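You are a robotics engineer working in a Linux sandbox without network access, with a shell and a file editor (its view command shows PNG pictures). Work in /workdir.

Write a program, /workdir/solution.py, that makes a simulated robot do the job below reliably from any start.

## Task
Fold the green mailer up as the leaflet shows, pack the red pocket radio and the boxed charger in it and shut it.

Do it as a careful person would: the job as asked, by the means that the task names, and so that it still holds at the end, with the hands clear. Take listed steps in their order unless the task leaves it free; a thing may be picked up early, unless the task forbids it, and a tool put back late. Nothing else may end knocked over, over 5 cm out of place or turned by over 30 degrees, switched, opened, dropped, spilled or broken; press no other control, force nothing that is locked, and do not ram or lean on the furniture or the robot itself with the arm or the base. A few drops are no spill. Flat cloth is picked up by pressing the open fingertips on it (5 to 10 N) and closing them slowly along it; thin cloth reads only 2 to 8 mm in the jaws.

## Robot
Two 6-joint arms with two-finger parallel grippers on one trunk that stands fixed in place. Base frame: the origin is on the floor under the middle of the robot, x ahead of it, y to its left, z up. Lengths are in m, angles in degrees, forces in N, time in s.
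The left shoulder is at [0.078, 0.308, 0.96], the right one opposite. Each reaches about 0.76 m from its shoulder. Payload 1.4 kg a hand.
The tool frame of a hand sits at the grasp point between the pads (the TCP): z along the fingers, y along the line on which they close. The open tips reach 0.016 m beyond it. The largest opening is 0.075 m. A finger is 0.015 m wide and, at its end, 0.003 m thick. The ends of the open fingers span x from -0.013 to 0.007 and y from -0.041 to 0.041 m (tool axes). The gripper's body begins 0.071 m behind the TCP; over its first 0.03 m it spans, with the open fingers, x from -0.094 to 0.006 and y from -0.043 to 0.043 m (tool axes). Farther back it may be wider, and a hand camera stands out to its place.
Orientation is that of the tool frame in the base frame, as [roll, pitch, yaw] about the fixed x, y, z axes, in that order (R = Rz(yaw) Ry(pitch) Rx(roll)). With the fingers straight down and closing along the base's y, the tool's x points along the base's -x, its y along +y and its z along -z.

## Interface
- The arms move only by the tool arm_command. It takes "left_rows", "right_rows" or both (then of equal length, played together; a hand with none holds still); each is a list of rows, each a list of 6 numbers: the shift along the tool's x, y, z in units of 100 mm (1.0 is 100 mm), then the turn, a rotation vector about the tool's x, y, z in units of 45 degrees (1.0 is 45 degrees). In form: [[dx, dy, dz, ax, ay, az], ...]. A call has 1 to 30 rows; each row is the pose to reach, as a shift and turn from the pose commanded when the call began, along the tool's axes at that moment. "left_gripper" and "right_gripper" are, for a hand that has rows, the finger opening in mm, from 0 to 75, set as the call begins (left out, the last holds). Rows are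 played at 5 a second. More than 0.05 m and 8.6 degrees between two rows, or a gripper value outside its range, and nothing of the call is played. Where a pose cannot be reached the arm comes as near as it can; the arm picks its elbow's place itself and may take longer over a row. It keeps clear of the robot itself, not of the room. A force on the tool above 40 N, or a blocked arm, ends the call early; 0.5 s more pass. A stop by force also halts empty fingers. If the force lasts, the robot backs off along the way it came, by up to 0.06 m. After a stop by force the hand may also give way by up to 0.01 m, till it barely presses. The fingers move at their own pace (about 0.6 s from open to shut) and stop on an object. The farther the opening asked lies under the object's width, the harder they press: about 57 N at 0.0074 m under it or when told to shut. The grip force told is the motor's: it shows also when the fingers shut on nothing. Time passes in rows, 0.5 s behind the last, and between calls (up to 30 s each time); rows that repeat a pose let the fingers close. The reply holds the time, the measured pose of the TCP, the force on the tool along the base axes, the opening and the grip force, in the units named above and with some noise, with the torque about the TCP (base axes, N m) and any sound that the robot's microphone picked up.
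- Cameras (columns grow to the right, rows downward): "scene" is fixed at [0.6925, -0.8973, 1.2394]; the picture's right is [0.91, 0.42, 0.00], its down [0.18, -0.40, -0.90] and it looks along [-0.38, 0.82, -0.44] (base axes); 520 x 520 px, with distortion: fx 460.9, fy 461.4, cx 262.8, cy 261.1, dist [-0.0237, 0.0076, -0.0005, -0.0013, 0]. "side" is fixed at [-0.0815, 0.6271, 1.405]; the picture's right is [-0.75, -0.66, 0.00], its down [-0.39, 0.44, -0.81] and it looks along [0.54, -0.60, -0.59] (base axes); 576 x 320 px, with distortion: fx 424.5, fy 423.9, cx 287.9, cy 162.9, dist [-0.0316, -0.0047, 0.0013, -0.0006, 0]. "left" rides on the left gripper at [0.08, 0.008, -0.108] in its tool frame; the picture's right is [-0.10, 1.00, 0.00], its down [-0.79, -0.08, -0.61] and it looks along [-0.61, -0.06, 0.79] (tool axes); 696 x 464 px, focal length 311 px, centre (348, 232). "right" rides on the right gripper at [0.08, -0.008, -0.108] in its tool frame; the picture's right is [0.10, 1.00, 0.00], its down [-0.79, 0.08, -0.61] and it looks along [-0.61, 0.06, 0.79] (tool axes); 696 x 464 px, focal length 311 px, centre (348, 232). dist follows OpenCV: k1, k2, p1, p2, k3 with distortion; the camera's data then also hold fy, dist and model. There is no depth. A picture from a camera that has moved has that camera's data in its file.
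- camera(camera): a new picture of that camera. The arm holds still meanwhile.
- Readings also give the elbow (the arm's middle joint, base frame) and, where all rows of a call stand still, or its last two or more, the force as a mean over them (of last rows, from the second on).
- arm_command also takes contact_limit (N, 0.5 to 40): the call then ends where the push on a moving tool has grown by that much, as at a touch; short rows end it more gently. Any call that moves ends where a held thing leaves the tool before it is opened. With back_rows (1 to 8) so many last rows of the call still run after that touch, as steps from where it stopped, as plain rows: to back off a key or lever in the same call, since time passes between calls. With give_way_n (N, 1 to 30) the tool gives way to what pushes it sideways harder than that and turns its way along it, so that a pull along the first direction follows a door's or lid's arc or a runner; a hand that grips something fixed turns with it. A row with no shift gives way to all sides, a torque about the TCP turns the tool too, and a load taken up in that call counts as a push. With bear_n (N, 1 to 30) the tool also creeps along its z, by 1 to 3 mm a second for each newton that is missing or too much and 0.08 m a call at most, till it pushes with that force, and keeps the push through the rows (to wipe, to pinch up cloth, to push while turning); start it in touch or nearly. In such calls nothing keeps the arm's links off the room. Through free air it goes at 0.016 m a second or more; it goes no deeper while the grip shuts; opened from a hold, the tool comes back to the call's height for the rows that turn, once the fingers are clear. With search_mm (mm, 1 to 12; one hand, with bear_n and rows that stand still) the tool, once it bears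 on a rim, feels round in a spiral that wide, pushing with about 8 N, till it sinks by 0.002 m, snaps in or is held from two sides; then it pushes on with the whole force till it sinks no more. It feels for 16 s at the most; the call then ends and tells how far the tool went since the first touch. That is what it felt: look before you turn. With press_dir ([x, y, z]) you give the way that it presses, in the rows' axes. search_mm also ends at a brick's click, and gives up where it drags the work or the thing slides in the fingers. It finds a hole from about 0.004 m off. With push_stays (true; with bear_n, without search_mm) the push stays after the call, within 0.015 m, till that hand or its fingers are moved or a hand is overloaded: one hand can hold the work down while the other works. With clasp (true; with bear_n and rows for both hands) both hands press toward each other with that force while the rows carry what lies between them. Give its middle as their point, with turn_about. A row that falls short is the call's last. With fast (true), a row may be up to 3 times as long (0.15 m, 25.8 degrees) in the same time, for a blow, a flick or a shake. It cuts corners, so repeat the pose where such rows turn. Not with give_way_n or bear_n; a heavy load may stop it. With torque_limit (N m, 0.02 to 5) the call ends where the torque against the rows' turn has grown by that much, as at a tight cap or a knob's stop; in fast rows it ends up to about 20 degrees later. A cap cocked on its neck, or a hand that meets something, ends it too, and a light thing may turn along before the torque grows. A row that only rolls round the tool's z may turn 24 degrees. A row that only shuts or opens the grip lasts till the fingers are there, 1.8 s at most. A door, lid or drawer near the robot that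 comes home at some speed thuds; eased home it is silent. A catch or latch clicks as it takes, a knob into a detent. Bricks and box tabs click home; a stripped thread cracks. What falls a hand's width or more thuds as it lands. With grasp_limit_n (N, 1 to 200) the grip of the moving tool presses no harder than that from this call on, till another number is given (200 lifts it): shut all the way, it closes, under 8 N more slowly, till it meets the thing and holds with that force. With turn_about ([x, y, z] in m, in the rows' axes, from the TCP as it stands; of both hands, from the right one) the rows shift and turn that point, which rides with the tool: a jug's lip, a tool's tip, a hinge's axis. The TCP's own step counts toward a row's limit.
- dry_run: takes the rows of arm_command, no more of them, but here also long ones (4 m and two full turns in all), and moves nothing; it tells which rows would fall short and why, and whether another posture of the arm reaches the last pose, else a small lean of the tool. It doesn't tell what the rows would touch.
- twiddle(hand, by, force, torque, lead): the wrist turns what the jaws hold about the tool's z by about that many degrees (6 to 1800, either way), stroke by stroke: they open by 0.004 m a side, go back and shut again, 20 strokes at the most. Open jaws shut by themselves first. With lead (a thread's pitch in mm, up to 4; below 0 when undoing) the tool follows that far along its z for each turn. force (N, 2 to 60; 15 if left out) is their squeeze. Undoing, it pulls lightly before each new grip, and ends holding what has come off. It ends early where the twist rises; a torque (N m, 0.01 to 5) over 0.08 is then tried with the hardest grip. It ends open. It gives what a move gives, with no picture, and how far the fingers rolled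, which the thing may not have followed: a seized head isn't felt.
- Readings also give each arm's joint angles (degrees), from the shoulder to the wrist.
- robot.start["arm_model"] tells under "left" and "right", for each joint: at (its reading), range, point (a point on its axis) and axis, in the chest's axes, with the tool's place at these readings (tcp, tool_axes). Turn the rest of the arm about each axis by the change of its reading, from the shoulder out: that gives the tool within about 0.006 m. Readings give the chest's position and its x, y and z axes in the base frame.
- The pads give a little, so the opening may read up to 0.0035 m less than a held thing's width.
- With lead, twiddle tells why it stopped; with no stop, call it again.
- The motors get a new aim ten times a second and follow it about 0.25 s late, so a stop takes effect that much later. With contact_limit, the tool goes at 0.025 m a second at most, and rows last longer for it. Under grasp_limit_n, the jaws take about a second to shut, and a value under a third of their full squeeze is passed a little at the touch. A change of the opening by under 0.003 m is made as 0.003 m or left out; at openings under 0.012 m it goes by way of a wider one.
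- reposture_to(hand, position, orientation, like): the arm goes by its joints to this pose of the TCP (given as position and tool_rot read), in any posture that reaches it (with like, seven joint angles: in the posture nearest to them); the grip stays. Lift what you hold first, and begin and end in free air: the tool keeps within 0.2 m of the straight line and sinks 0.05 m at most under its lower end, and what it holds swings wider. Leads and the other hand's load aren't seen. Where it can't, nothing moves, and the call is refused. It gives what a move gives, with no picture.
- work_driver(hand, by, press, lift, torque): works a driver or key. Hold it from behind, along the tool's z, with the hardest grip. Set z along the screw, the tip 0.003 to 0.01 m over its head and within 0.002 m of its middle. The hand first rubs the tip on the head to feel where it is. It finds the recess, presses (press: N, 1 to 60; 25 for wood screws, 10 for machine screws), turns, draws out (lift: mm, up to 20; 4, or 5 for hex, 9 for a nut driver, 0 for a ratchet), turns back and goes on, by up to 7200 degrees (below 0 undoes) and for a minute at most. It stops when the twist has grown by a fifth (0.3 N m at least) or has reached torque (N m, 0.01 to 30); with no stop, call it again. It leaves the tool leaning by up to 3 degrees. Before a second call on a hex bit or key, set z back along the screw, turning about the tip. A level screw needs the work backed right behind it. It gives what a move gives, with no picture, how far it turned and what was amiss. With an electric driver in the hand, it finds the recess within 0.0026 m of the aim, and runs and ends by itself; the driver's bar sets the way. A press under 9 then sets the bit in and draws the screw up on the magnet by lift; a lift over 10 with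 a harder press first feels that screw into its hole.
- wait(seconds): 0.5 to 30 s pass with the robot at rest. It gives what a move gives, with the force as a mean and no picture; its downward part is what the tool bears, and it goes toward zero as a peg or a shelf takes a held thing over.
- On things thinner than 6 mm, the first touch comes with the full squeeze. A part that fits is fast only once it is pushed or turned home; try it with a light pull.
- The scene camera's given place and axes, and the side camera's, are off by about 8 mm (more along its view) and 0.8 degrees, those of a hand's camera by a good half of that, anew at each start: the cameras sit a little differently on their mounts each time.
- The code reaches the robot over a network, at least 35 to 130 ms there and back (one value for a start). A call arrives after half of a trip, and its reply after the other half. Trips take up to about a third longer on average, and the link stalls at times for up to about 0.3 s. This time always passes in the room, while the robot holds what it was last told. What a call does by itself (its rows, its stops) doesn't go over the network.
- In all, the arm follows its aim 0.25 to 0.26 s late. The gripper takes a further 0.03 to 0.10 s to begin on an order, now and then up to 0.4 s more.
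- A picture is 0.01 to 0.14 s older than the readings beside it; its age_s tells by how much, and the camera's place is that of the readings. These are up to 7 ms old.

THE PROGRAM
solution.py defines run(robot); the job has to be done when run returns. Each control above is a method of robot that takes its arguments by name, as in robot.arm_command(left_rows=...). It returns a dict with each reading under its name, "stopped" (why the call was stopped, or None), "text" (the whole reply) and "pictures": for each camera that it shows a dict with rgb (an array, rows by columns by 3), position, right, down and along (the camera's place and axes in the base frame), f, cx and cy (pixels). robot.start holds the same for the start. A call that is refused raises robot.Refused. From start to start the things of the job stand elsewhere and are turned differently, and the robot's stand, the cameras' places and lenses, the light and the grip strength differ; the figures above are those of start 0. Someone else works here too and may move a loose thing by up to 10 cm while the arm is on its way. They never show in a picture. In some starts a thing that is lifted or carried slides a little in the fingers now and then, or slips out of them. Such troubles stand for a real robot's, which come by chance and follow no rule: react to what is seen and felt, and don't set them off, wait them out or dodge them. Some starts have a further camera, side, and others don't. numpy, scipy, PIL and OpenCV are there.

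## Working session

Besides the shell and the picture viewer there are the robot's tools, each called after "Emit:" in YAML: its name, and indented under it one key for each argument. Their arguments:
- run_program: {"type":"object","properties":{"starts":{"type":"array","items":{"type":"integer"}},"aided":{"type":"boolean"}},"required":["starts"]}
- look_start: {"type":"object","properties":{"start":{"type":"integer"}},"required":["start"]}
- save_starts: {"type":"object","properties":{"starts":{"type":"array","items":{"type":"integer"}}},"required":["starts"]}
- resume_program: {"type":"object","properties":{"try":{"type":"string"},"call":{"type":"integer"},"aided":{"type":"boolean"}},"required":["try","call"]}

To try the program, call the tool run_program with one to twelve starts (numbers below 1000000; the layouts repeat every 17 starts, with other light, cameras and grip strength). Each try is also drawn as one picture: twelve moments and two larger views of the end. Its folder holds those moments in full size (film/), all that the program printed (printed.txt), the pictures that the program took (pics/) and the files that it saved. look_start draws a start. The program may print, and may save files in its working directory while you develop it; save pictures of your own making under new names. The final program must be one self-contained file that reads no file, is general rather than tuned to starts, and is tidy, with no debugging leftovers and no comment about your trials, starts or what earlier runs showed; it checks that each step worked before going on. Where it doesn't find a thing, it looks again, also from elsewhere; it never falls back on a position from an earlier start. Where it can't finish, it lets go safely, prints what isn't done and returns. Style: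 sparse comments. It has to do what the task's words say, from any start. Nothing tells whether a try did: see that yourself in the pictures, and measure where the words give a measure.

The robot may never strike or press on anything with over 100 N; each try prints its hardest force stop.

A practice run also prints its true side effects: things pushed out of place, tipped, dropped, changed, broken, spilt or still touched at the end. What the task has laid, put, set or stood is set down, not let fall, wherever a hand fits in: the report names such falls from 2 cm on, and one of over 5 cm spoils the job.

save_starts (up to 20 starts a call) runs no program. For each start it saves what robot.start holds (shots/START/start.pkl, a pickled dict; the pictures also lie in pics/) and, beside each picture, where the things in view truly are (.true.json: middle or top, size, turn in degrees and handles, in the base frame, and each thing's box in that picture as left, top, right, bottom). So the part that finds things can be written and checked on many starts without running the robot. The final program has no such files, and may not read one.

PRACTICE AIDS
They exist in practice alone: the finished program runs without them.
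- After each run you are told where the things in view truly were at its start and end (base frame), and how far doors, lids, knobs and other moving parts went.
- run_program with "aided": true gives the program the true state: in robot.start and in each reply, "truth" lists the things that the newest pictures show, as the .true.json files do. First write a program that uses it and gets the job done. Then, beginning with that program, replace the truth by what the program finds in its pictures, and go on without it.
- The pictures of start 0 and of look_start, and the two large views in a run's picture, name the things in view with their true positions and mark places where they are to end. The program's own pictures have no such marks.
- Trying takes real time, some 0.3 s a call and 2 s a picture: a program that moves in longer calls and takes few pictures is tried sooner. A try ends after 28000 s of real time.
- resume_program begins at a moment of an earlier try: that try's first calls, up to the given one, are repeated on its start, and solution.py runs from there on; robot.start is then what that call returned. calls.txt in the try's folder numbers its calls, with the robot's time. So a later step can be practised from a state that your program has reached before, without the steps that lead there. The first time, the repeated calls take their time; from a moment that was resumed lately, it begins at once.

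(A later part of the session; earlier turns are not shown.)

Emit:
resume_program:
  try: "032_start13"
  call: 155
  aided: true

```text
start 13: the program ran to its end; ended at 445 s after 112 calls; force stops 0; side effects: order box is still touched; picture: runs/037_start13/film.png
truly, at the start (base frame, m): green mailer middle [0.395, -0.043, 0.741], turned 150.0 degrees; red pocket radio middle [0.375, -0.462, 0.749], turned -123.0 degrees; green mailer inside top [0.393, -0.046, 0.743], turned 150.0 degrees; boxed charger middle [0.438, 0.331, 0.748], turned -108.0 degrees; green mailer right front ear middle [0.338, 0.082, 0.741], turned to -0.0 degrees (shut 90.0, open 0.0); green mailer right wall top middle [0.261, 0.035, 0.741], turned to -0.0 degrees (shut 90.0, open 0.0); green mailer right outer wall middle [0.289, 0.019, 0.741], turned to -0.0 degrees (shut 90.0, open 0.0); green mailer right inner wall middle [0.234, 0.051, 0.741], turned to -0.0 degrees (shut 90.0, open 0.0); green mailer front wall middle [0.436, 0.026, 0.741], turned to 0.0 degrees (shut 90.0, open 0.0); green mailer right back ear middle [0.258, -0.054, 0.741], turned to 0.0 degrees (shut 90.0, open 0.0); green mailer lid middle [0.314, -0.18, 0.741], turned to -0.0 degrees (shut 90.0, open 0.0); green mailer back wall middle [0.354, -0.112, 0.741], turned to -0.0 degrees (shut 90.0, open 0.0); green mailer right lid wing middle [0.225, -0.129, 0.741], turned to 0.0 degrees (shut 90.0, open 0.0); green mailer tuck flap middle [0.276, -0.245, 0.741], turned to -0.0 degrees (shut 90.0, open 0.0); green mailer left lid wing middle [0.403, -0.233, 0.741], turned to 0.0 degrees (shut 90.0, open 0.0); green mailer left back ear middle [0.452, -0.168, 0.741], turned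 to 0.0 degrees (shut 90.0, open 0.0)
truly, at the end (base frame, m): green mailer middle [0.381, -0.033, 0.741], turned -91.0 degrees; red pocket radio middle [0.375, -0.462, 0.749], turned -123.0 degrees; green mailer inside top [0.385, -0.033, 0.743], turned -91.0 degrees; boxed charger middle [0.438, 0.331, 0.748], turned -108.0 degrees; green mailer left front ear middle [0.343, 0.06, 0.775], turned to 85.6 degrees (shut 90.0, open 0.0); green mailer front wall middle [0.32, -0.032, 0.769], turned to 70.7 degrees (shut 90.0, open 0.0); green mailer right inner wall middle [0.38, -0.14, 0.808], turned to 80.9 degrees (shut 90.0, open 0.0); green mailer left back ear middle [0.423, 0.06, 0.775], turned to 81.2 degrees (shut 90.0, open 0.0); green mailer left outer wall middle [0.383, 0.09, 0.742], turned to 0.0 degrees (shut 90.0, open 0.0); green mailer right front ear middle [0.34, -0.124, 0.775], turned to 85.3 degrees (shut 90.0, open 0.0); green mailer back wall middle [0.443, -0.033, 0.769], turned to 69.3 degrees (shut 90.0, open 0.0); green mailer right wall top middle [0.379, -0.163, 0.791], turned to 15.2 degrees (shut 90.0, open 0.0); green mailer right outer wall middle [0.38, -0.144, 0.765], turned to 52.1 degrees (shut 90.0, open 0.0); green mailer left wall top middle [0.383, 0.122, 0.742], turned to 0.0 degrees (shut 90.0, open 0.0); green mailer right back ear middle [0.42, -0.127, 0.775], turned to 80.5 degrees (shut 90.0, open 0.0); green mailer lid middle [0.472, -0.034, 0.842], turned to -1.2 degrees (shut 90.0, open 0.0)
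truly, parts that move: green mailer right front ear turns from 90 (shut) to 0 (open) degrees: -0 at the start, -9.9 to 166.5 on the way, 85.3 at the end; green mailer right wall top turns from 90 (shut) to 0 (open) degrees: -0 at the start, -0 to 33.2 on the way, 15.2 at the end; green mailer right outer wall turns from 90 (shut) to 0 (open) degrees: -0 at the start, -0.1 to 101.3 on the way, 52.1 at the end; green mailer right inner wall turns from 90 (shut) to 0 (open) degrees: -0 at the start, -0 to 154.3 on the way, 80.9 at the end; green mailer front wall turns from 90 (shut) to 0 (open) degrees: 0 at the start, 0 to 92.7 on the way, 70.7 at the end; green mailer right back ear turns from 90 (shut) to 0 (open) degrees: 0 at the start, -8.4 to 155.6 on the way, 80.5 at the end; green mailer lid turns from 90 (shut) to 0 (open) degrees: -0 at the start, -1.3 to -0 on the way, -1.2 at the end; green mailer back wall turns from 90 (shut) to 0 (open) degrees: -0 at the start, -0 to 89.5 on the way, 69.3 at the end
.4   5.3] F [8.5 0.6 2.1] w 0
  #223 r61 a39 r [201.6 -27.5  40. ] lag [-26.2   1.4   4.5] F [ 6.3 -0.3  2.2] w 0
  #224 lifted M[0.381, -0.033, 0.741] y-91.0 t0 riw=20 lfe=86 fw=81 lbe=81 rwt=21 bw=83 rfe=86 li=-1 rbe=80
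  #231 r38 a160 r [118.6 -19.7  14.4] lag [ 0.2 -8.1 -4.6] F [0.9 1.4 3. ] w 0
  #232 over M[0.381, -0.033, 0.741] y-91.0 t0 riw=154 rwt=15 rfe=86 lfe=86 fw=81 rbe=80 lbe=81 bw=83
  #234 free M[0.381, -0.033, 0.741] y-91.0 t0 riw=80 lfe=86 fw=81 rwt=8 lbe=81 bw=83 rfe=86 rbe=80 li=-1
CK right1 call 234
  #241 catch r [160.4 -21.2   2.2] lag [-36.3   0.9   6.7] F [ 8.6 -2.3  1.8] w 0
  #242 r65 a49 r [135.9 -18.7  50.4] lag [-18.4   0.6   2.5] F [4.6 1.3 3.1] w 0
  #243 lifted M[0.381, -0.033, 0.741] y-91.0 t0 rwt=9 riw=85 lfe=86 row=49 fw=81 rfe=86 lbe=81 rbe=80 bw=83
  #246 r66 a99 r [ 83.4 -12.3  66.3] lag [ 16.2  -8.  -35.9] F [ 0.4  0.1 10.1] w 0
  #247 over M[0.381, -0.033, 0.741] y-91.0 t0 rwt=10 row=99 riw=81 rfe=125 lfe=86 fw=71 rbe=124 lbe=81 bw=70
  #249 free M[0.381, -0.033, 0.741] y-91.0 t0 rwt=8 row=52 lfe=86 riw=81 rfe=86 fw=70 lbe=81 rbe=80 bw=70
CK right2 call 249
  #251 in r [ 72.4 -11.9  55.9] lag [-7.4 -0.1  3.7] F [2.9 1.1 0.2] w 60
  #252 in M[0.381, -0.033, 0.741] y-91.0 t0 rwt=8 riw=81 row=91 rfe=91 lfe=86 rbe=91 fw=70 lbe=81 bw=70
  #253 roll r [ 72.  -10.7  45.2] lag [-3.2  0.8 -0.3] F [ 1.5  0.3 -0.6] w 52
  #254 52 M[0.381, -0.033, 0.741] y-91.0 t0 rwt=9 riw=95 row=91 rfe=91 lfe=86 rbe=91 fw=70 lbe=81 bw=70
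  #255 roll r [72.7 -9.4 37.5] lag [-4.   0.2 -1.6] F [0.8 1.  0.2] w 44
  #256 45 M[0.381, -0.033, 0.741] y-91.0 t0 riw=112 rwt=10 row=90 rfe=90 lfe=86 rbe=90 fw=70 lbe=81 bw=70
  #257 roll r [76.5 -8.6 30.3] lag [-5.  -0.1 -2. ] F [ 2.5 -2.2  2.3] w 35
  #258 36 M[0.381, -0.033, 0.741] y-91.0 t0 riw=127 row=90 rwt=12 rfe=90 lfe=86 rbe=90 fw=70 lbe=81 bw=70
  #259 roll r [79.9 -8.4 28.4] lag [-3.4 -0.  -4.6] F [ 3.  -3.   4.7] w 27
  #260 25 M[0.381, -0.033, 0.741] y-91.0 t0 riw=122 row=90 rwt=28 rfe=90 lfe=86 rbe=90 fw=70 lbe=81 bw=70
  #261 roll r [80.7 -8.3 28. ] lag [ 0.1 -0.  -6.2] F [ 2.1 -1.5  5.1] w 25
  #262 16 M[0.381, -0.033, 0.741] y-91.0 t0 riw=121 row=90 rwt=32 rfe=90 lfe=86 rbe=90 fw=70 lbe=81 bw=70
  #263 pinch r [82.5 -7.1 28.1] lag [ 7.2 -2.9 -8.2] F [-0.6 -0.6  3.6] w 24
  #264 pinch M[0.381, -0.033, 0.741] y-91.0 t0 riw=121 row=90 rfe=90 rwt=33 lfe=86 rbe=90 fw=71 lbe=81 bw=69
  #267 free M[0.381, -0.033, 0.741] y-91.0 t0 lfe=86 fw=71 riw=81 lbe=81 rfe=85 bw=69 rwt=15 row=52 rbe=80 li=-1
```

```bash
cd /workdir && ls && wc -l src/*.py && cat src/kin.py src/card.py
```

```text
__pycache__
build.sh
chk.sh
dry.py
lib.py
mont.py
old
opt.py
pics
runs
shots
solution.py
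src
start0
t1.py
t2.py
t3.py
t4.py
t5.py
t6.py
t7.py
t8.py
tmp
  153 src/arm.py
  113 src/calib.py
   80 src/card.py
  160 src/devx.py
  151 src/job.py
  142 src/kin.py
  189 src/see.py
   98 src/steps.py
   20 src/x1.py
   31 src/x2.py
   58 src/x3.py
   29 src/x4.py
   15 src/x5.py
   13 src/x6.py
   11 src/x7.py
 1263 total
import cv2
import numpy as np
from scipy.ndimage import map_coordinates
from scipy.optimize import least_squares
from scipy.spatial.transform import Rotation as Rot

HANDS = ('left', 'right')
SIDE = {'left': 1.0, 'right': -1.0}
UP = np.array([0.0, 0.0, 1.0])
TABLE = 0.74
JOINT_RANGE = np.array([[-148, 173], [-88, 118], [2, 175], [-88, 88], [2, 178], [-118, 118]], float)


def vec(*a):
    return np.array(a, float)


def mm(*a):
    return np.array(a, float) / 1000


def unit(v):
    return np.asarray(v, float) / np.linalg.norm(v)


def turn(axis, deg):
    return cv2.Rodrigues(unit(axis) * np.radians(deg))[0]


def pose(R=None, p=None):
    T = np.eye(4)
    if R is not None:
        T[:3, :3] = R
    if p is not None:
        T[:3, 3] = p
    return T


def inv(T):
    return pose(T[:3, :3].T, -T[:3, :3].T @ T[:3, 3])


def apply(T, pts):
    return np.asarray(pts, float) @ T[:3, :3].T + T[:3, 3]


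def about(point, axis, deg):
    R = turn(axis, deg)
    return pose(R, np.asarray(point, float) - R @ point)


def nudge(x):
    """Pose of a rotation vector in degrees and a shift in millimetres."""
    return pose(cv2.Rodrigues(np.radians(x[:3]))[0], np.asarray(x[3:]) / 1000)


def on_table(x, y, yaw):
    return pose(turn(UP, yaw), (x, y, TABLE))


def heading(deg):
    return vec(np.cos(np.radians(deg)), np.sin(np.radians(deg)), 0)


def slanted(toward, tilt, camera):
    """Tool axes: fingers tilted from straight down toward one heading, the camera on the side of another."""
    z = np.sin(np.radians(tilt)) * heading(toward) - np.cos(np.radians(tilt)) * UP
    x = turn(np.cross(heading(toward), UP), tilt) @ heading(camera)
    return np.c_[x, np.cross(z, x), z]


def wrap(deg):
    return (deg + 180.0) % 360.0 - 180.0


def yaw_of(T):
    return np.degrees(np.arctan2(T[1, 0], T[0, 0]))


def rotvec(R):
    return Rot.from_matrix(R[:3, :3]).as_rotvec()


def blend(A, B, s):
    R = A[:3, :3] @ Rot.from_rotvec(s * rotvec(A[:3, :3].T @ B[:3, :3])).as_matrix()
    return pose(R, A[:3, 3] + s * (B[:3, 3] - A[:3, 3]))


def gap(A, B):
    return np.linalg.norm(A[:3, 3] - B[:3, 3]), np.degrees(np.linalg.norm(rotvec(A[:3, :3].T @ B[:3, :3])))


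def joint_lines(hand):
    s = SIDE[hand]
    y, z = 0.3 * s, 0.96
    return [(vec(0.06, y, z), vec(0, 0, -s)), (vec(0.08, y, z), vec(0, 1, 0)),
            (vec(0.08, y, z + 0.264), vec(0, 1, 0)), (vec(0.325, y, z + 0.324), vec(0, 1, 0)),
            (vec(0.399, y, z + 0.324), vec(0, 0, s)), (vec(0.399, y, z + 0.324), vec(-s, 0, 0))]


HOME = vec(0, 0, 90, 0, 90, 0)
TOOL_HOME = np.array([[0.0, 0, 1], [0, 1, 0], [-1, 0, 0]])


def forward(hand, q):
    """Tool pose and the joints' lines for six joint angles."""
    T, lines = np.eye(4), []
    for (p, a), d in zip(joint_lines(hand), np.asarray(q) - HOME):
        lines.append((apply(T, p), T[:3, :3] @ a))
        T = T @ about(p, a, d)
    return T @ pose(TOOL_HOME, vec(0.5653, 0.3 * SIDE[hand], 1.24)), lines


def inverse(hand, T):
    """Joint angles for a tool pose (elbow up), or None where it is too far."""
    s = SIDE[hand]
    w = apply(T, vec(-0.044, 0, -0.1663)) - vec(0.06, 0.3 * s, 0.96)
    bearing = np.arctan2(w[1], w[0])
    c, n = np.cos(bearing), np.sin(bearing)
    R = np.array([[c, n, 0], [-n, c, 0], [0, 0, 1]]) @ T[:3, :3]
    swing = np.arcsin(np.clip(R[1, 2], -1, 1))
    pitch = np.arctan2(-R[2, 2], R[0, 2])
    r = np.hypot(w[0], w[1]) - 0.02 - 0.074 * np.cos(pitch)
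    h = w[2] + 0.074 * np.sin(pitch)
    a, b, d = 0.264, np.hypot(0.245, 0.06), np.hypot(r, h)
    if not abs(a - b) + 0.01 < d < a + b:
        return None
    q2 = np.arctan2(r, h) - np.arccos((a * a + d * d - b * b) / (2 * a * d))
    q3 = np.pi - np.arccos((a * a + b * b - d * d) / (2 * a * b)) + np.arctan2(0.06, 0.245)
    q4 = pitch - q2 - q3 + np.pi / 2
    y5 = vec(-np.sin(swing) * np.cos(pitch), np.cos(swing), np.sin(swing) * np.sin(pitch))
    roll = np.arctan2(R[:, 0] @ y5, R[:, 1] @ y5)
    return np.degrees([-s * bearing, q2, q3, q4, np.pi / 2 + s * swing, -s * roll])


def margin(hand, T):
    """Degrees left to the nearest joint limit; below zero where the pose can't be reached."""
    q = inverse(hand, T)
    if q is None:
        return -50.0
    stretch = q[2] - 26.0
    return min(np.min(q - JOINT_RANGE[:, 0]), np.min(JOINT_RANGE[:, 1] - q), stretch)


CARD = 2.7


def mirrored(half):
    return half + [(-x, y) for x, y in half[::-1]]


def panel_table():
    """The flat blank in mm (x right, y toward the lid): parent, point and axis of the crease, outline."""
    panels = {
        'base': (None, None, None, mirrored([(93.2, -51.4), (93.2, 51.4)])),
        'front': ('base', (0, -51.4), (-1, 0), mirrored([(5, -100), (9, -104), (10.5, -109.4), (90, -109.4), (90, -51.4)])),
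        'back': ('base', (0, 51.4), (1, 0), mirrored([(90, 51.4), (90, 109.3)])),
        'lid': ('back', (0, 109.3), (1, 0), mirrored([(82, 109.3), (82, 201.5), (83, 209.3)])),
        'tuck': ('lid', (0, 209.3), (1, 0), mirrored([(78, 209.3), (78, 238), (76, 249), (70, 256.5), (62, 260.3)]))}
    ear = [(90, 54.3), (133, 54.3), (137.3, 58.5), (137.3, 91.5), (112, 106), (90, 107)]
    wing = [(82, 111.5), (90, 113), (100, 117), (108, 123), (118, 134.5), (131.5, 152), (131.5, 185), (82, 201.5)]
    for side, s in (('right', 1), ('left', -1)):
        for name, parent, crease, outline in (
                ('front ear', 'front', 90, [(x, -y) for x, y in ear]), ('back ear', 'back', 90, ear),
                ('outer', 'base', 93.2, [(93.2, -52.5), (151.3, -52.5), (151.3, 52.5), (93.2, 52.5)]),
                ('top', side + ' outer', 151.3, [(151.3, -48.7), (158.1, -48.7), (158.1, 48.7), (151.3, 48.7)]),
                ('inner', side + ' top', 158.1, [(158.1, -48.5), (214, -45.8), (214, 45.8), (158.1, 48.5)]),
                ('wing', 'lid', 82, wing)):
            panels[f'{side} {name}'] = (parent, (s * crease, 0), (0, -s), [(s * x, y) for x, y in outline])
    return panels


PANELS = panel_table()


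def outline_of(name):
    """Anticlockwise corners in metres."""
    pts = np.array(PANELS[name][3], float) / 1000
    return pts if cv2.contourArea(pts.astype(np.float32), True) > 0 else pts[::-1]


def rim_of(name):
    """Points along a panel's edges, with their outward normals."""
    pts, normals, corners = [], [], outline_of(name)
    for a, b in zip(corners, np.roll(corners, -1, 0)):
        length = np.linalg.norm(b - a)
        if length > 0.008:
            t = (b - a) / length
            for s in np.linspace(0.003, length - 0.003, max(2, int(length / 0.004))):
                pts.append([*(a + s * t), 0])
                normals.append([t[1], -t[0], 0])
    return np.reshape(pts, (-1, 3)), np.reshape(normals, (-1, 3))


CORNERS = {name: np.c_[outline_of(name), np.zeros(len(PANELS[name][3]))] for name in PANELS}
RIMS = {name: rim_of(name) for name in PANELS}


class Mailer:
    """Where the mailer lies and how far each crease is folded."""

    def __init__(self, place, folds=None):
        self.place = place
        self.folds = dict.fromkeys(PANELS, 0.0) | (folds or {})

    def changed(self, folds=None, place=None):
        return Mailer(self.place if place is None else place, self.folds | (folds or {}))

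    def frames(self):
        """For each panel, the pose that takes its flat middle plane to where it is."""
        out = {}
        for name, (parent, point, axis, _) in PANELS.items():
            if parent is None:
                out[name] = self.place @ pose(p=mm(0, 0, CARD / 2))
            elif self.folds[name]:
                out[name] = out[parent] @ about(mm(*point, 0), (*axis, 0), self.folds[name])
            else:
                out[name] = out[parent]
        return out

    def corners(self):
        return [apply(T, CORNERS[name]) for name, T in self.frames().items()]
```

```bash
cd /workdir && cat src/arm.py src/job.py
```

```text
TIP = mm(1, 0, 16)
STIFFNESS = np.radians(vec(78, 78, 78, 15, 15, 15))
FLEX = vec(0.03, 0.04, 0.05, 0.35, 0.45, 0.1)
FRICTION_LAG = vec(0.1, 0.3, 0.3, 0.2, 0.2, 0.2)


class Trouble(Exception):
    pass


def weight_torques(hand, q):
    T, lines = forward(hand, q)
    p = [point for point, _ in lines]
    masses = [(0.8, (p[1] + p[2]) / 2, 1), (0.4, p[2], 1), (0.6, (p[2] + p[3]) / 2, 2), (0.4, p[3], 2),
              (0.4, p[4], 3), (0.9, apply(T, mm(-40, 0, -90)), 5)]
    out = np.zeros(6)
    for j, (point, axis) in enumerate(lines):
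        lever = sum(m * (c - point) for m, c, last in masses if last >= j)
        out[j] = 9.8 * (lever[0] * axis[1] - lever[1] * axis[0])
    return out


def camera_pose(picture):
    u, _, vt = np.linalg.svd(np.c_[picture['right'], picture['down'], picture['along']])
    return pose(u @ vt, picture['position'])


def tool_pose(reply, hand):
    return pose(Rot.from_euler('xyz', reply[hand + '_tool_rot'], degrees=True).as_matrix(), reply[hand + '_position'])


class Arm:
    """Translates between the poses that the motors read and the true ones."""

    def __init__(self, hand, start):
        self.hand = hand
        self.offsets, self.flex, self.base = np.zeros(6), FLEX.copy(), np.eye(4)
        self.drift = np.zeros(6)
        self.sent = self.wanted = self.read = tool_pose(start, hand)
        self.stated_mount = inv(self.read) @ camera_pose(start['pictures'][hand])
        self.mount = self.stated_mount
        self.opening = 75.0

    def true(self, read=None):
        q = inverse(self.hand, self.read if read is None else read)
        load = STIFFNESS * (q - inverse(self.hand, self.wanted)) if read is None else 0.0
        return self.base @ forward(self.hand, q + self.offsets + self.flex * (weight_torques(self.hand, q) + load))[0]

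    def reading_for(self, T):
        q = inverse(self.hand, inv(self.base) @ T)
        if q is None:
            raise Trouble(f'the {self.hand} hand cannot reach so far')
        q = q - self.offsets
        return forward(self.hand, q - self.flex * weight_torques(self.hand, q))[0]

    def slack(self, T):
        try:
            return margin(self.hand, self.reading_for(T))
        except Trouble:
            return -50.0

    def pushing(self, T, force, point=TIP):
        """The aim that makes the soft arm exert a force with the tool at T."""
        q = inverse(self.hand, inv(self.base) @ T)
        if q is None:
            raise Trouble(f'the {self.hand} hand cannot reach so far')
        tool, lines = forward(self.hand, q)
        torques = np.array([np.cross(axis, apply(tool, point) - c) @ force for c, axis in lines])
        return self.base @ forward(self.hand, q + torques * (1 / STIFFNESS + FLEX))[0]

    def ahead_of_friction(self, before, after):
        """The command that brings the readings to a pose in spite of the joints' friction."""
        q0, q1 = inverse(self.hand, before), inverse(self.hand, after)
        if q0 is None or q1 is None:
            raise Trouble(f'the {self.hand} hand cannot reach so far')
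        self.drift = np.clip(self.drift + 2.0 * (q1 - q0), -FRICTION_LAG, FRICTION_LAG)
        return forward(self.hand, q1 + self.drift)[0]


class Rig:
    def __init__(self, robot):
        self.robot, self.reply = robot, robot.start
        self.arms = {hand: Arm(hand, robot.start) for hand in HANDS}

    def take(self, reply):
        self.reply = reply
        for hand, arm in self.arms.items():
            arm.read = tool_pose(reply, hand)

    def settle(self, hand):
        """Make the pose that the controller holds a known one."""
        arm = self.arms[hand]
        angles = Rot.from_matrix(arm.read[:3, :3]).as_euler('xyz', degrees=True)
        arm.sent = arm.wanted = arm.read
        arm.drift = np.zeros(6)
        self.take(self.robot.reposture_to(hand=hand, position=arm.read[:3, 3].tolist(), orientation=angles.tolist(),
                                          like=list(self.reply[hand + '_joint angles'])))

    def move(self, paths, grips=None, speed=0.03, spin=6.5, rest=0, **options):
        """Lead the hands through lists of true poses, in step; tells whether they got to the end."""
        grips = grips or {}
        paths = {hand: [path] if isinstance(path, np.ndarray) else list(path) for hand, path in paths.items()}
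        count = max([len(path) for path in paths.values()], default=1)
        legs = {}
        for hand in sorted({*paths, *grips}):
            arm = self.arms[hand]
            stops = [arm.wanted] + [arm.reading_for(T) for T in paths.get(hand, [])]
            legs[hand] = stops + stops[-1:] * (count + 1 - len(stops))
        rows = {hand: [] for hand in legs}
        for i in range(count):
            size = np.max([gap(stops[i], stops[i + 1]) for stops in legs.values()], 0)
            n = max(1, int(np.ceil(max(size[0] / speed, size[1] / spin) - 1e-6)))
            for hand, stops in legs.items():
                rows[hand] += [blend(stops[i], stops[i + 1], (k + 1) / n) for k in range(n)]
        for hand in rows:
            rows[hand] += rows[hand][-1:] * rest
        for i in range(0, len(next(iter(rows.values()))), 30):
            if not self.play({hand: r[i:i + 30] for hand, r in rows.items()}, grips, options):
                return False
        return True

    def play(self, rows, grips, options):
        call, sent = {}, {}
        for hand, poses in rows.items():
            arm = self.arms[hand]
            commands = [arm.ahead_of_friction(a, b) for a, b in zip([arm.wanted] + poses, poses)]
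            steps = [inv(arm.sent) @ T for T in commands]
            call[hand + '_rows'] = [[*(10 * T[:3, 3]), *(np.degrees(rotvec(T)) / 45)] for T in steps]
            sent[hand] = commands[-1]
            if hand in grips:
                call[hand + '_gripper'] = arm.opening = float(grips[hand])
        self.take(self.robot.arm_command(**call, **options))
        stopped, text = self.reply['stopped'], self.reply['text']
        astray = [hand for hand in rows if stopped or f'{hand} hand out of reach' in text]
        for hand, T in sent.items():
            self.arms[hand].sent, self.arms[hand].wanted = T, rows[hand][-1]
        for hand in astray:
            self.settle(hand)
        return not astray

    def look(self, camera):
        picture = self.robot.camera(camera=camera)['pictures'][camera]
        view = View(picture, camera)
        if camera in self.arms:
            view.tool = view.pose @ inv(self.arms[camera].stated_mount)
            self.locate(view)
        return view

    def locate(self, view):
        arm = self.arms[view.camera]
        view.pose = arm.true(view.tool) @ arm.mount


def bearing_from(hand, point):
    return np.degrees(np.arctan2(point[1] - 0.3 * SIDE[hand], point[0] - 0.06))


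def with_tip(R, point, tip=TIP):
    return pose(R, point - R @ tip)


def raised(T, height):
    return pose(p=height * UP) @ T


def pad(opening, side):
    """End of one finger's pad, in tool axes."""
    return mm(1, side * opening / 2, 16)


class Job:
    def __init__(self, robot):
        self.rig = Rig(robot)
        self.arms = self.rig.arms
        self.mailer = None

    def at(self, R, x, y, z, tip=TIP):
        """Tool pose from axes and a fingertip's place (mm) in the mailer's frame."""
        return self.mailer.place @ with_tip(R, mm(x, y, z), tip)

    def leaning(self, hand, R, point, force, tip=TIP):
        return self.arms[hand].pushing(self.at(R, *point, tip), self.mailer.place[:3, :3] @ force, tip)

    def tip_at(self, hand, tip=TIP):
        return 1000 * apply(inv(self.mailer.place) @ self.arms[hand].true(), tip)

    def pin(self, hand, R, x, y, force=12.0, opening=0, above=90):
        """Hold the card down on the table."""
        self.rig.move({hand: self.at(R, x, y, above)}, {hand: opening})
        self.rig.move({hand: [self.at(R, x, y, 10), self.at(R, x, y, 3), self.at(R, x, y, 0),
                              self.leaning(hand, R, (x, y, CARD), -force * UP)]}, speed=0.02, spin=4, rest=1)

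    def unpin(self, hand, height=0.08):
        T = self.arms[hand].true()
        self.rig.move({hand: [T, raised(T, 0.008), raised(T, height)]}, speed=0.02, spin=4)

    def slide(self, goal, spots, force=6.0):
        """Drag the blank to a goal under two fingertips."""
        middle = pose(p=np.mean(list(spots.values()), 0))
        way = [blend(self.mailer.place @ middle, goal @ middle, s) @ inv(middle) for s in np.linspace(0, 1, 9)]
        down, along, ends = {}, {}, {}
        for hand, spot in spots.items():
            arm, track = self.arms[hand], np.array([apply(P, spot + mm(0, 0, 2)) for P in way])
            toward = bearing_from(hand, track[4])
            poses = [with_tip(slanted(toward, 24, toward + 180), p) for p in track]
            drags = [d / (np.linalg.norm(d) + 0.0005) for d in np.gradient(track, axis=0)]
            down[hand] = [raised(poses[0], h) for h in (0.08, 0.01, 0.002, -0.001)] + [arm.pushing(poses[0], -force * UP)]
            along[hand] = [arm.pushing(T, force * (0.55 * drag - UP)) for T, drag in zip(poses, drags)]
            ends[hand] = track[-1] + 0.005 * drags[-1]
        self.rig.move({hand: path[0] for hand, path in down.items()}, dict.fromkeys(spots, 0))
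        self.rig.move({hand: path[1:] for hand, path in down.items()}, speed=0.02, spin=4, rest=1)
        self.rig.move(along, speed=0.02, spin=4, rest=1)
        short = {hand: np.clip((end - apply(self.arms[hand].true(), TIP)) * (1, 1, 0), -0.025, 0.025) for hand, end in ends.items()}
        self.rig.move({hand: pose(p=short[hand]) @ along[hand][-1] for hand in spots}, speed=0.01, rest=1)
        ends = {hand: self.arms[hand].true() for hand in spots}
        self.rig.move({hand: [T, raised(T, 0.008), raised(T, 0.09)] for hand, T in ends.items()}, speed=0.02, spin=4)
        self.mailer = self.mailer.changed(place=goal)

    def raise_edge(self, hand, arc, camera, reach, angle, force, rise):
        """Press a pad against a flat flap's edge and swing the flap up by that grip."""
        R = slanted(arc.inward, 5, camera)
        tip = pad(60, np.sign(R[:, 1] @ arc.out(0)))
        press = lambda point, push: self.leaning(hand, R, point, push, tip)
        inward, start = -arc.out(0), arc.point(0, reach + 8) * (1, 1, 0)
        self.rig.move({hand: self.at(R, *(start + 30 * UP), tip)}, {hand: 60})
        self.rig.move({hand: [self.at(R, *(start + 5 * UP), tip), press(start, -1.5 * UP)]}, speed=0.015, rest=1)
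        floor = self.tip_at(hand, tip)[2]
        for push in (2.0, 3.2, 4.4, (4.4 + force) / 2, force):
            here = self.tip_at(hand, tip)
            here[2] = floor
            self.rig.move({hand: press(here + inward, push * inward - 2 * UP)}, speed=0.005, rest=1)
        tips(self, 'catch', hand, tip)
        here = self.tip_at(hand, tip)
        reach = (arc.origin - here) @ inward
        self.rig.move({hand: [press(here + reach * (inward + arc.out(a)), min(1, a / 15) * rise * arc.up(a) - force * arc.out(a))
                              for a in np.linspace(0, angle, 9)]}, speed=0.004, rest=1)
        tips(self, 'arc', hand, tip)
        peek(self.rig, 'lifted', hand)
        T = self.arms[hand].true()
        self.rig.move({hand: [T, pose(p=self.mailer.place[:3, :3] @ arc.out(0) * 0.025) @ T]})

    def behind(self, hand, arc, camera, angle, reach, tilt, force=0.0):
        """The aim that puts the shut fingertips on the outer face of a flap."""
        point = arc.point(angle, reach) - (CARD / 2 + 3) * arc.up(angle) * min(1, angle / 30)
        return self.leaning(hand, slanted(arc.inward, tilt, camera), point, force * arc.up(angle))

    def sweep(self, hand, steps, tip=TIP):
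        """Lead a fingertip through steps of axes, place and force, making up for its lag."""
        lead = np.zeros(3)
        for R, point, force in steps:
            self.rig.move({hand: self.leaning(hand, R, point + lead, force, tip)}, speed=0.008, rest=1)
            lead = np.clip(lead + 0.8 * (point - self.tip_at(hand, tip)), -20, 20)
        return lead

    def spot(self, panel, folds, x, y):
        """A point of a folded panel (mm) and the normal of its inner face, in the mailer's frame."""
        T = self.mailer.changed(folds, np.eye(4)).frames()[panel]
        return 1000 * apply(T, mm(x, y, 0)), T[:3, 2]

    def against(self, hand, R, panel, folds, x, y, force=0.0, clear=5.0, tip=TIP):
        """The aim that pushes on a panel's outer face."""
        point, normal = self.spot(panel, folds, x, y)
        return self.leaning(hand, R, point - clear * normal, force * normal, tip)

    def observe(self, creases=(), hands=HANDS):
        if 'DRY' in globals(): return
        self.mailer, n = refine(self.mailer, [self.rig.look(hand) for hand in hands], creases, (40, 24, 12, 6, 3, 3))
        seen(self, creases, n)

    def survey_pose(self, hand, target=(0, 0, 20), distance=0.3):
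        target = apply(self.mailer.place, mm(*target))
        toward = bearing_from(hand, target)
        return viewing(target, slanted(toward, 12, toward + 180), distance)


def sided(hand, toward, tilt, camera):
    """Tool axes given for the right hand, mirrored for the left."""
    return slanted(toward, tilt, camera) if hand == 'right' else slanted(180 - toward, tilt, 180 - camera)


def other(hand):
    return 'left' if hand == 'right' else 'right'


class Arc:
    """The swing of a flap about its crease, in the mailer's frame (mm)."""

    def __init__(self, x, y, outward):
        self.origin, self.outward, self.inward = vec(x, y, CARD / 2), outward, outward + 180

    def out(self, angle):
        return np.cos(np.radians(angle)) * heading(self.outward) + np.sin(np.radians(angle)) * UP

    def up(self, angle):
        return self.out(angle + 90)

    def point(self, angle, reach):
        return self.origin + reach * self.out(angle)

    def push(self, R, angle, reach, force=0.0):
        """The step that puts the shut fingertips on the flap's outer face."""
        return R, self.point(angle, reach) - (CARD / 2 + 3) * self.up(angle) * min(1, angle / 30), force * self.up(angle)
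```

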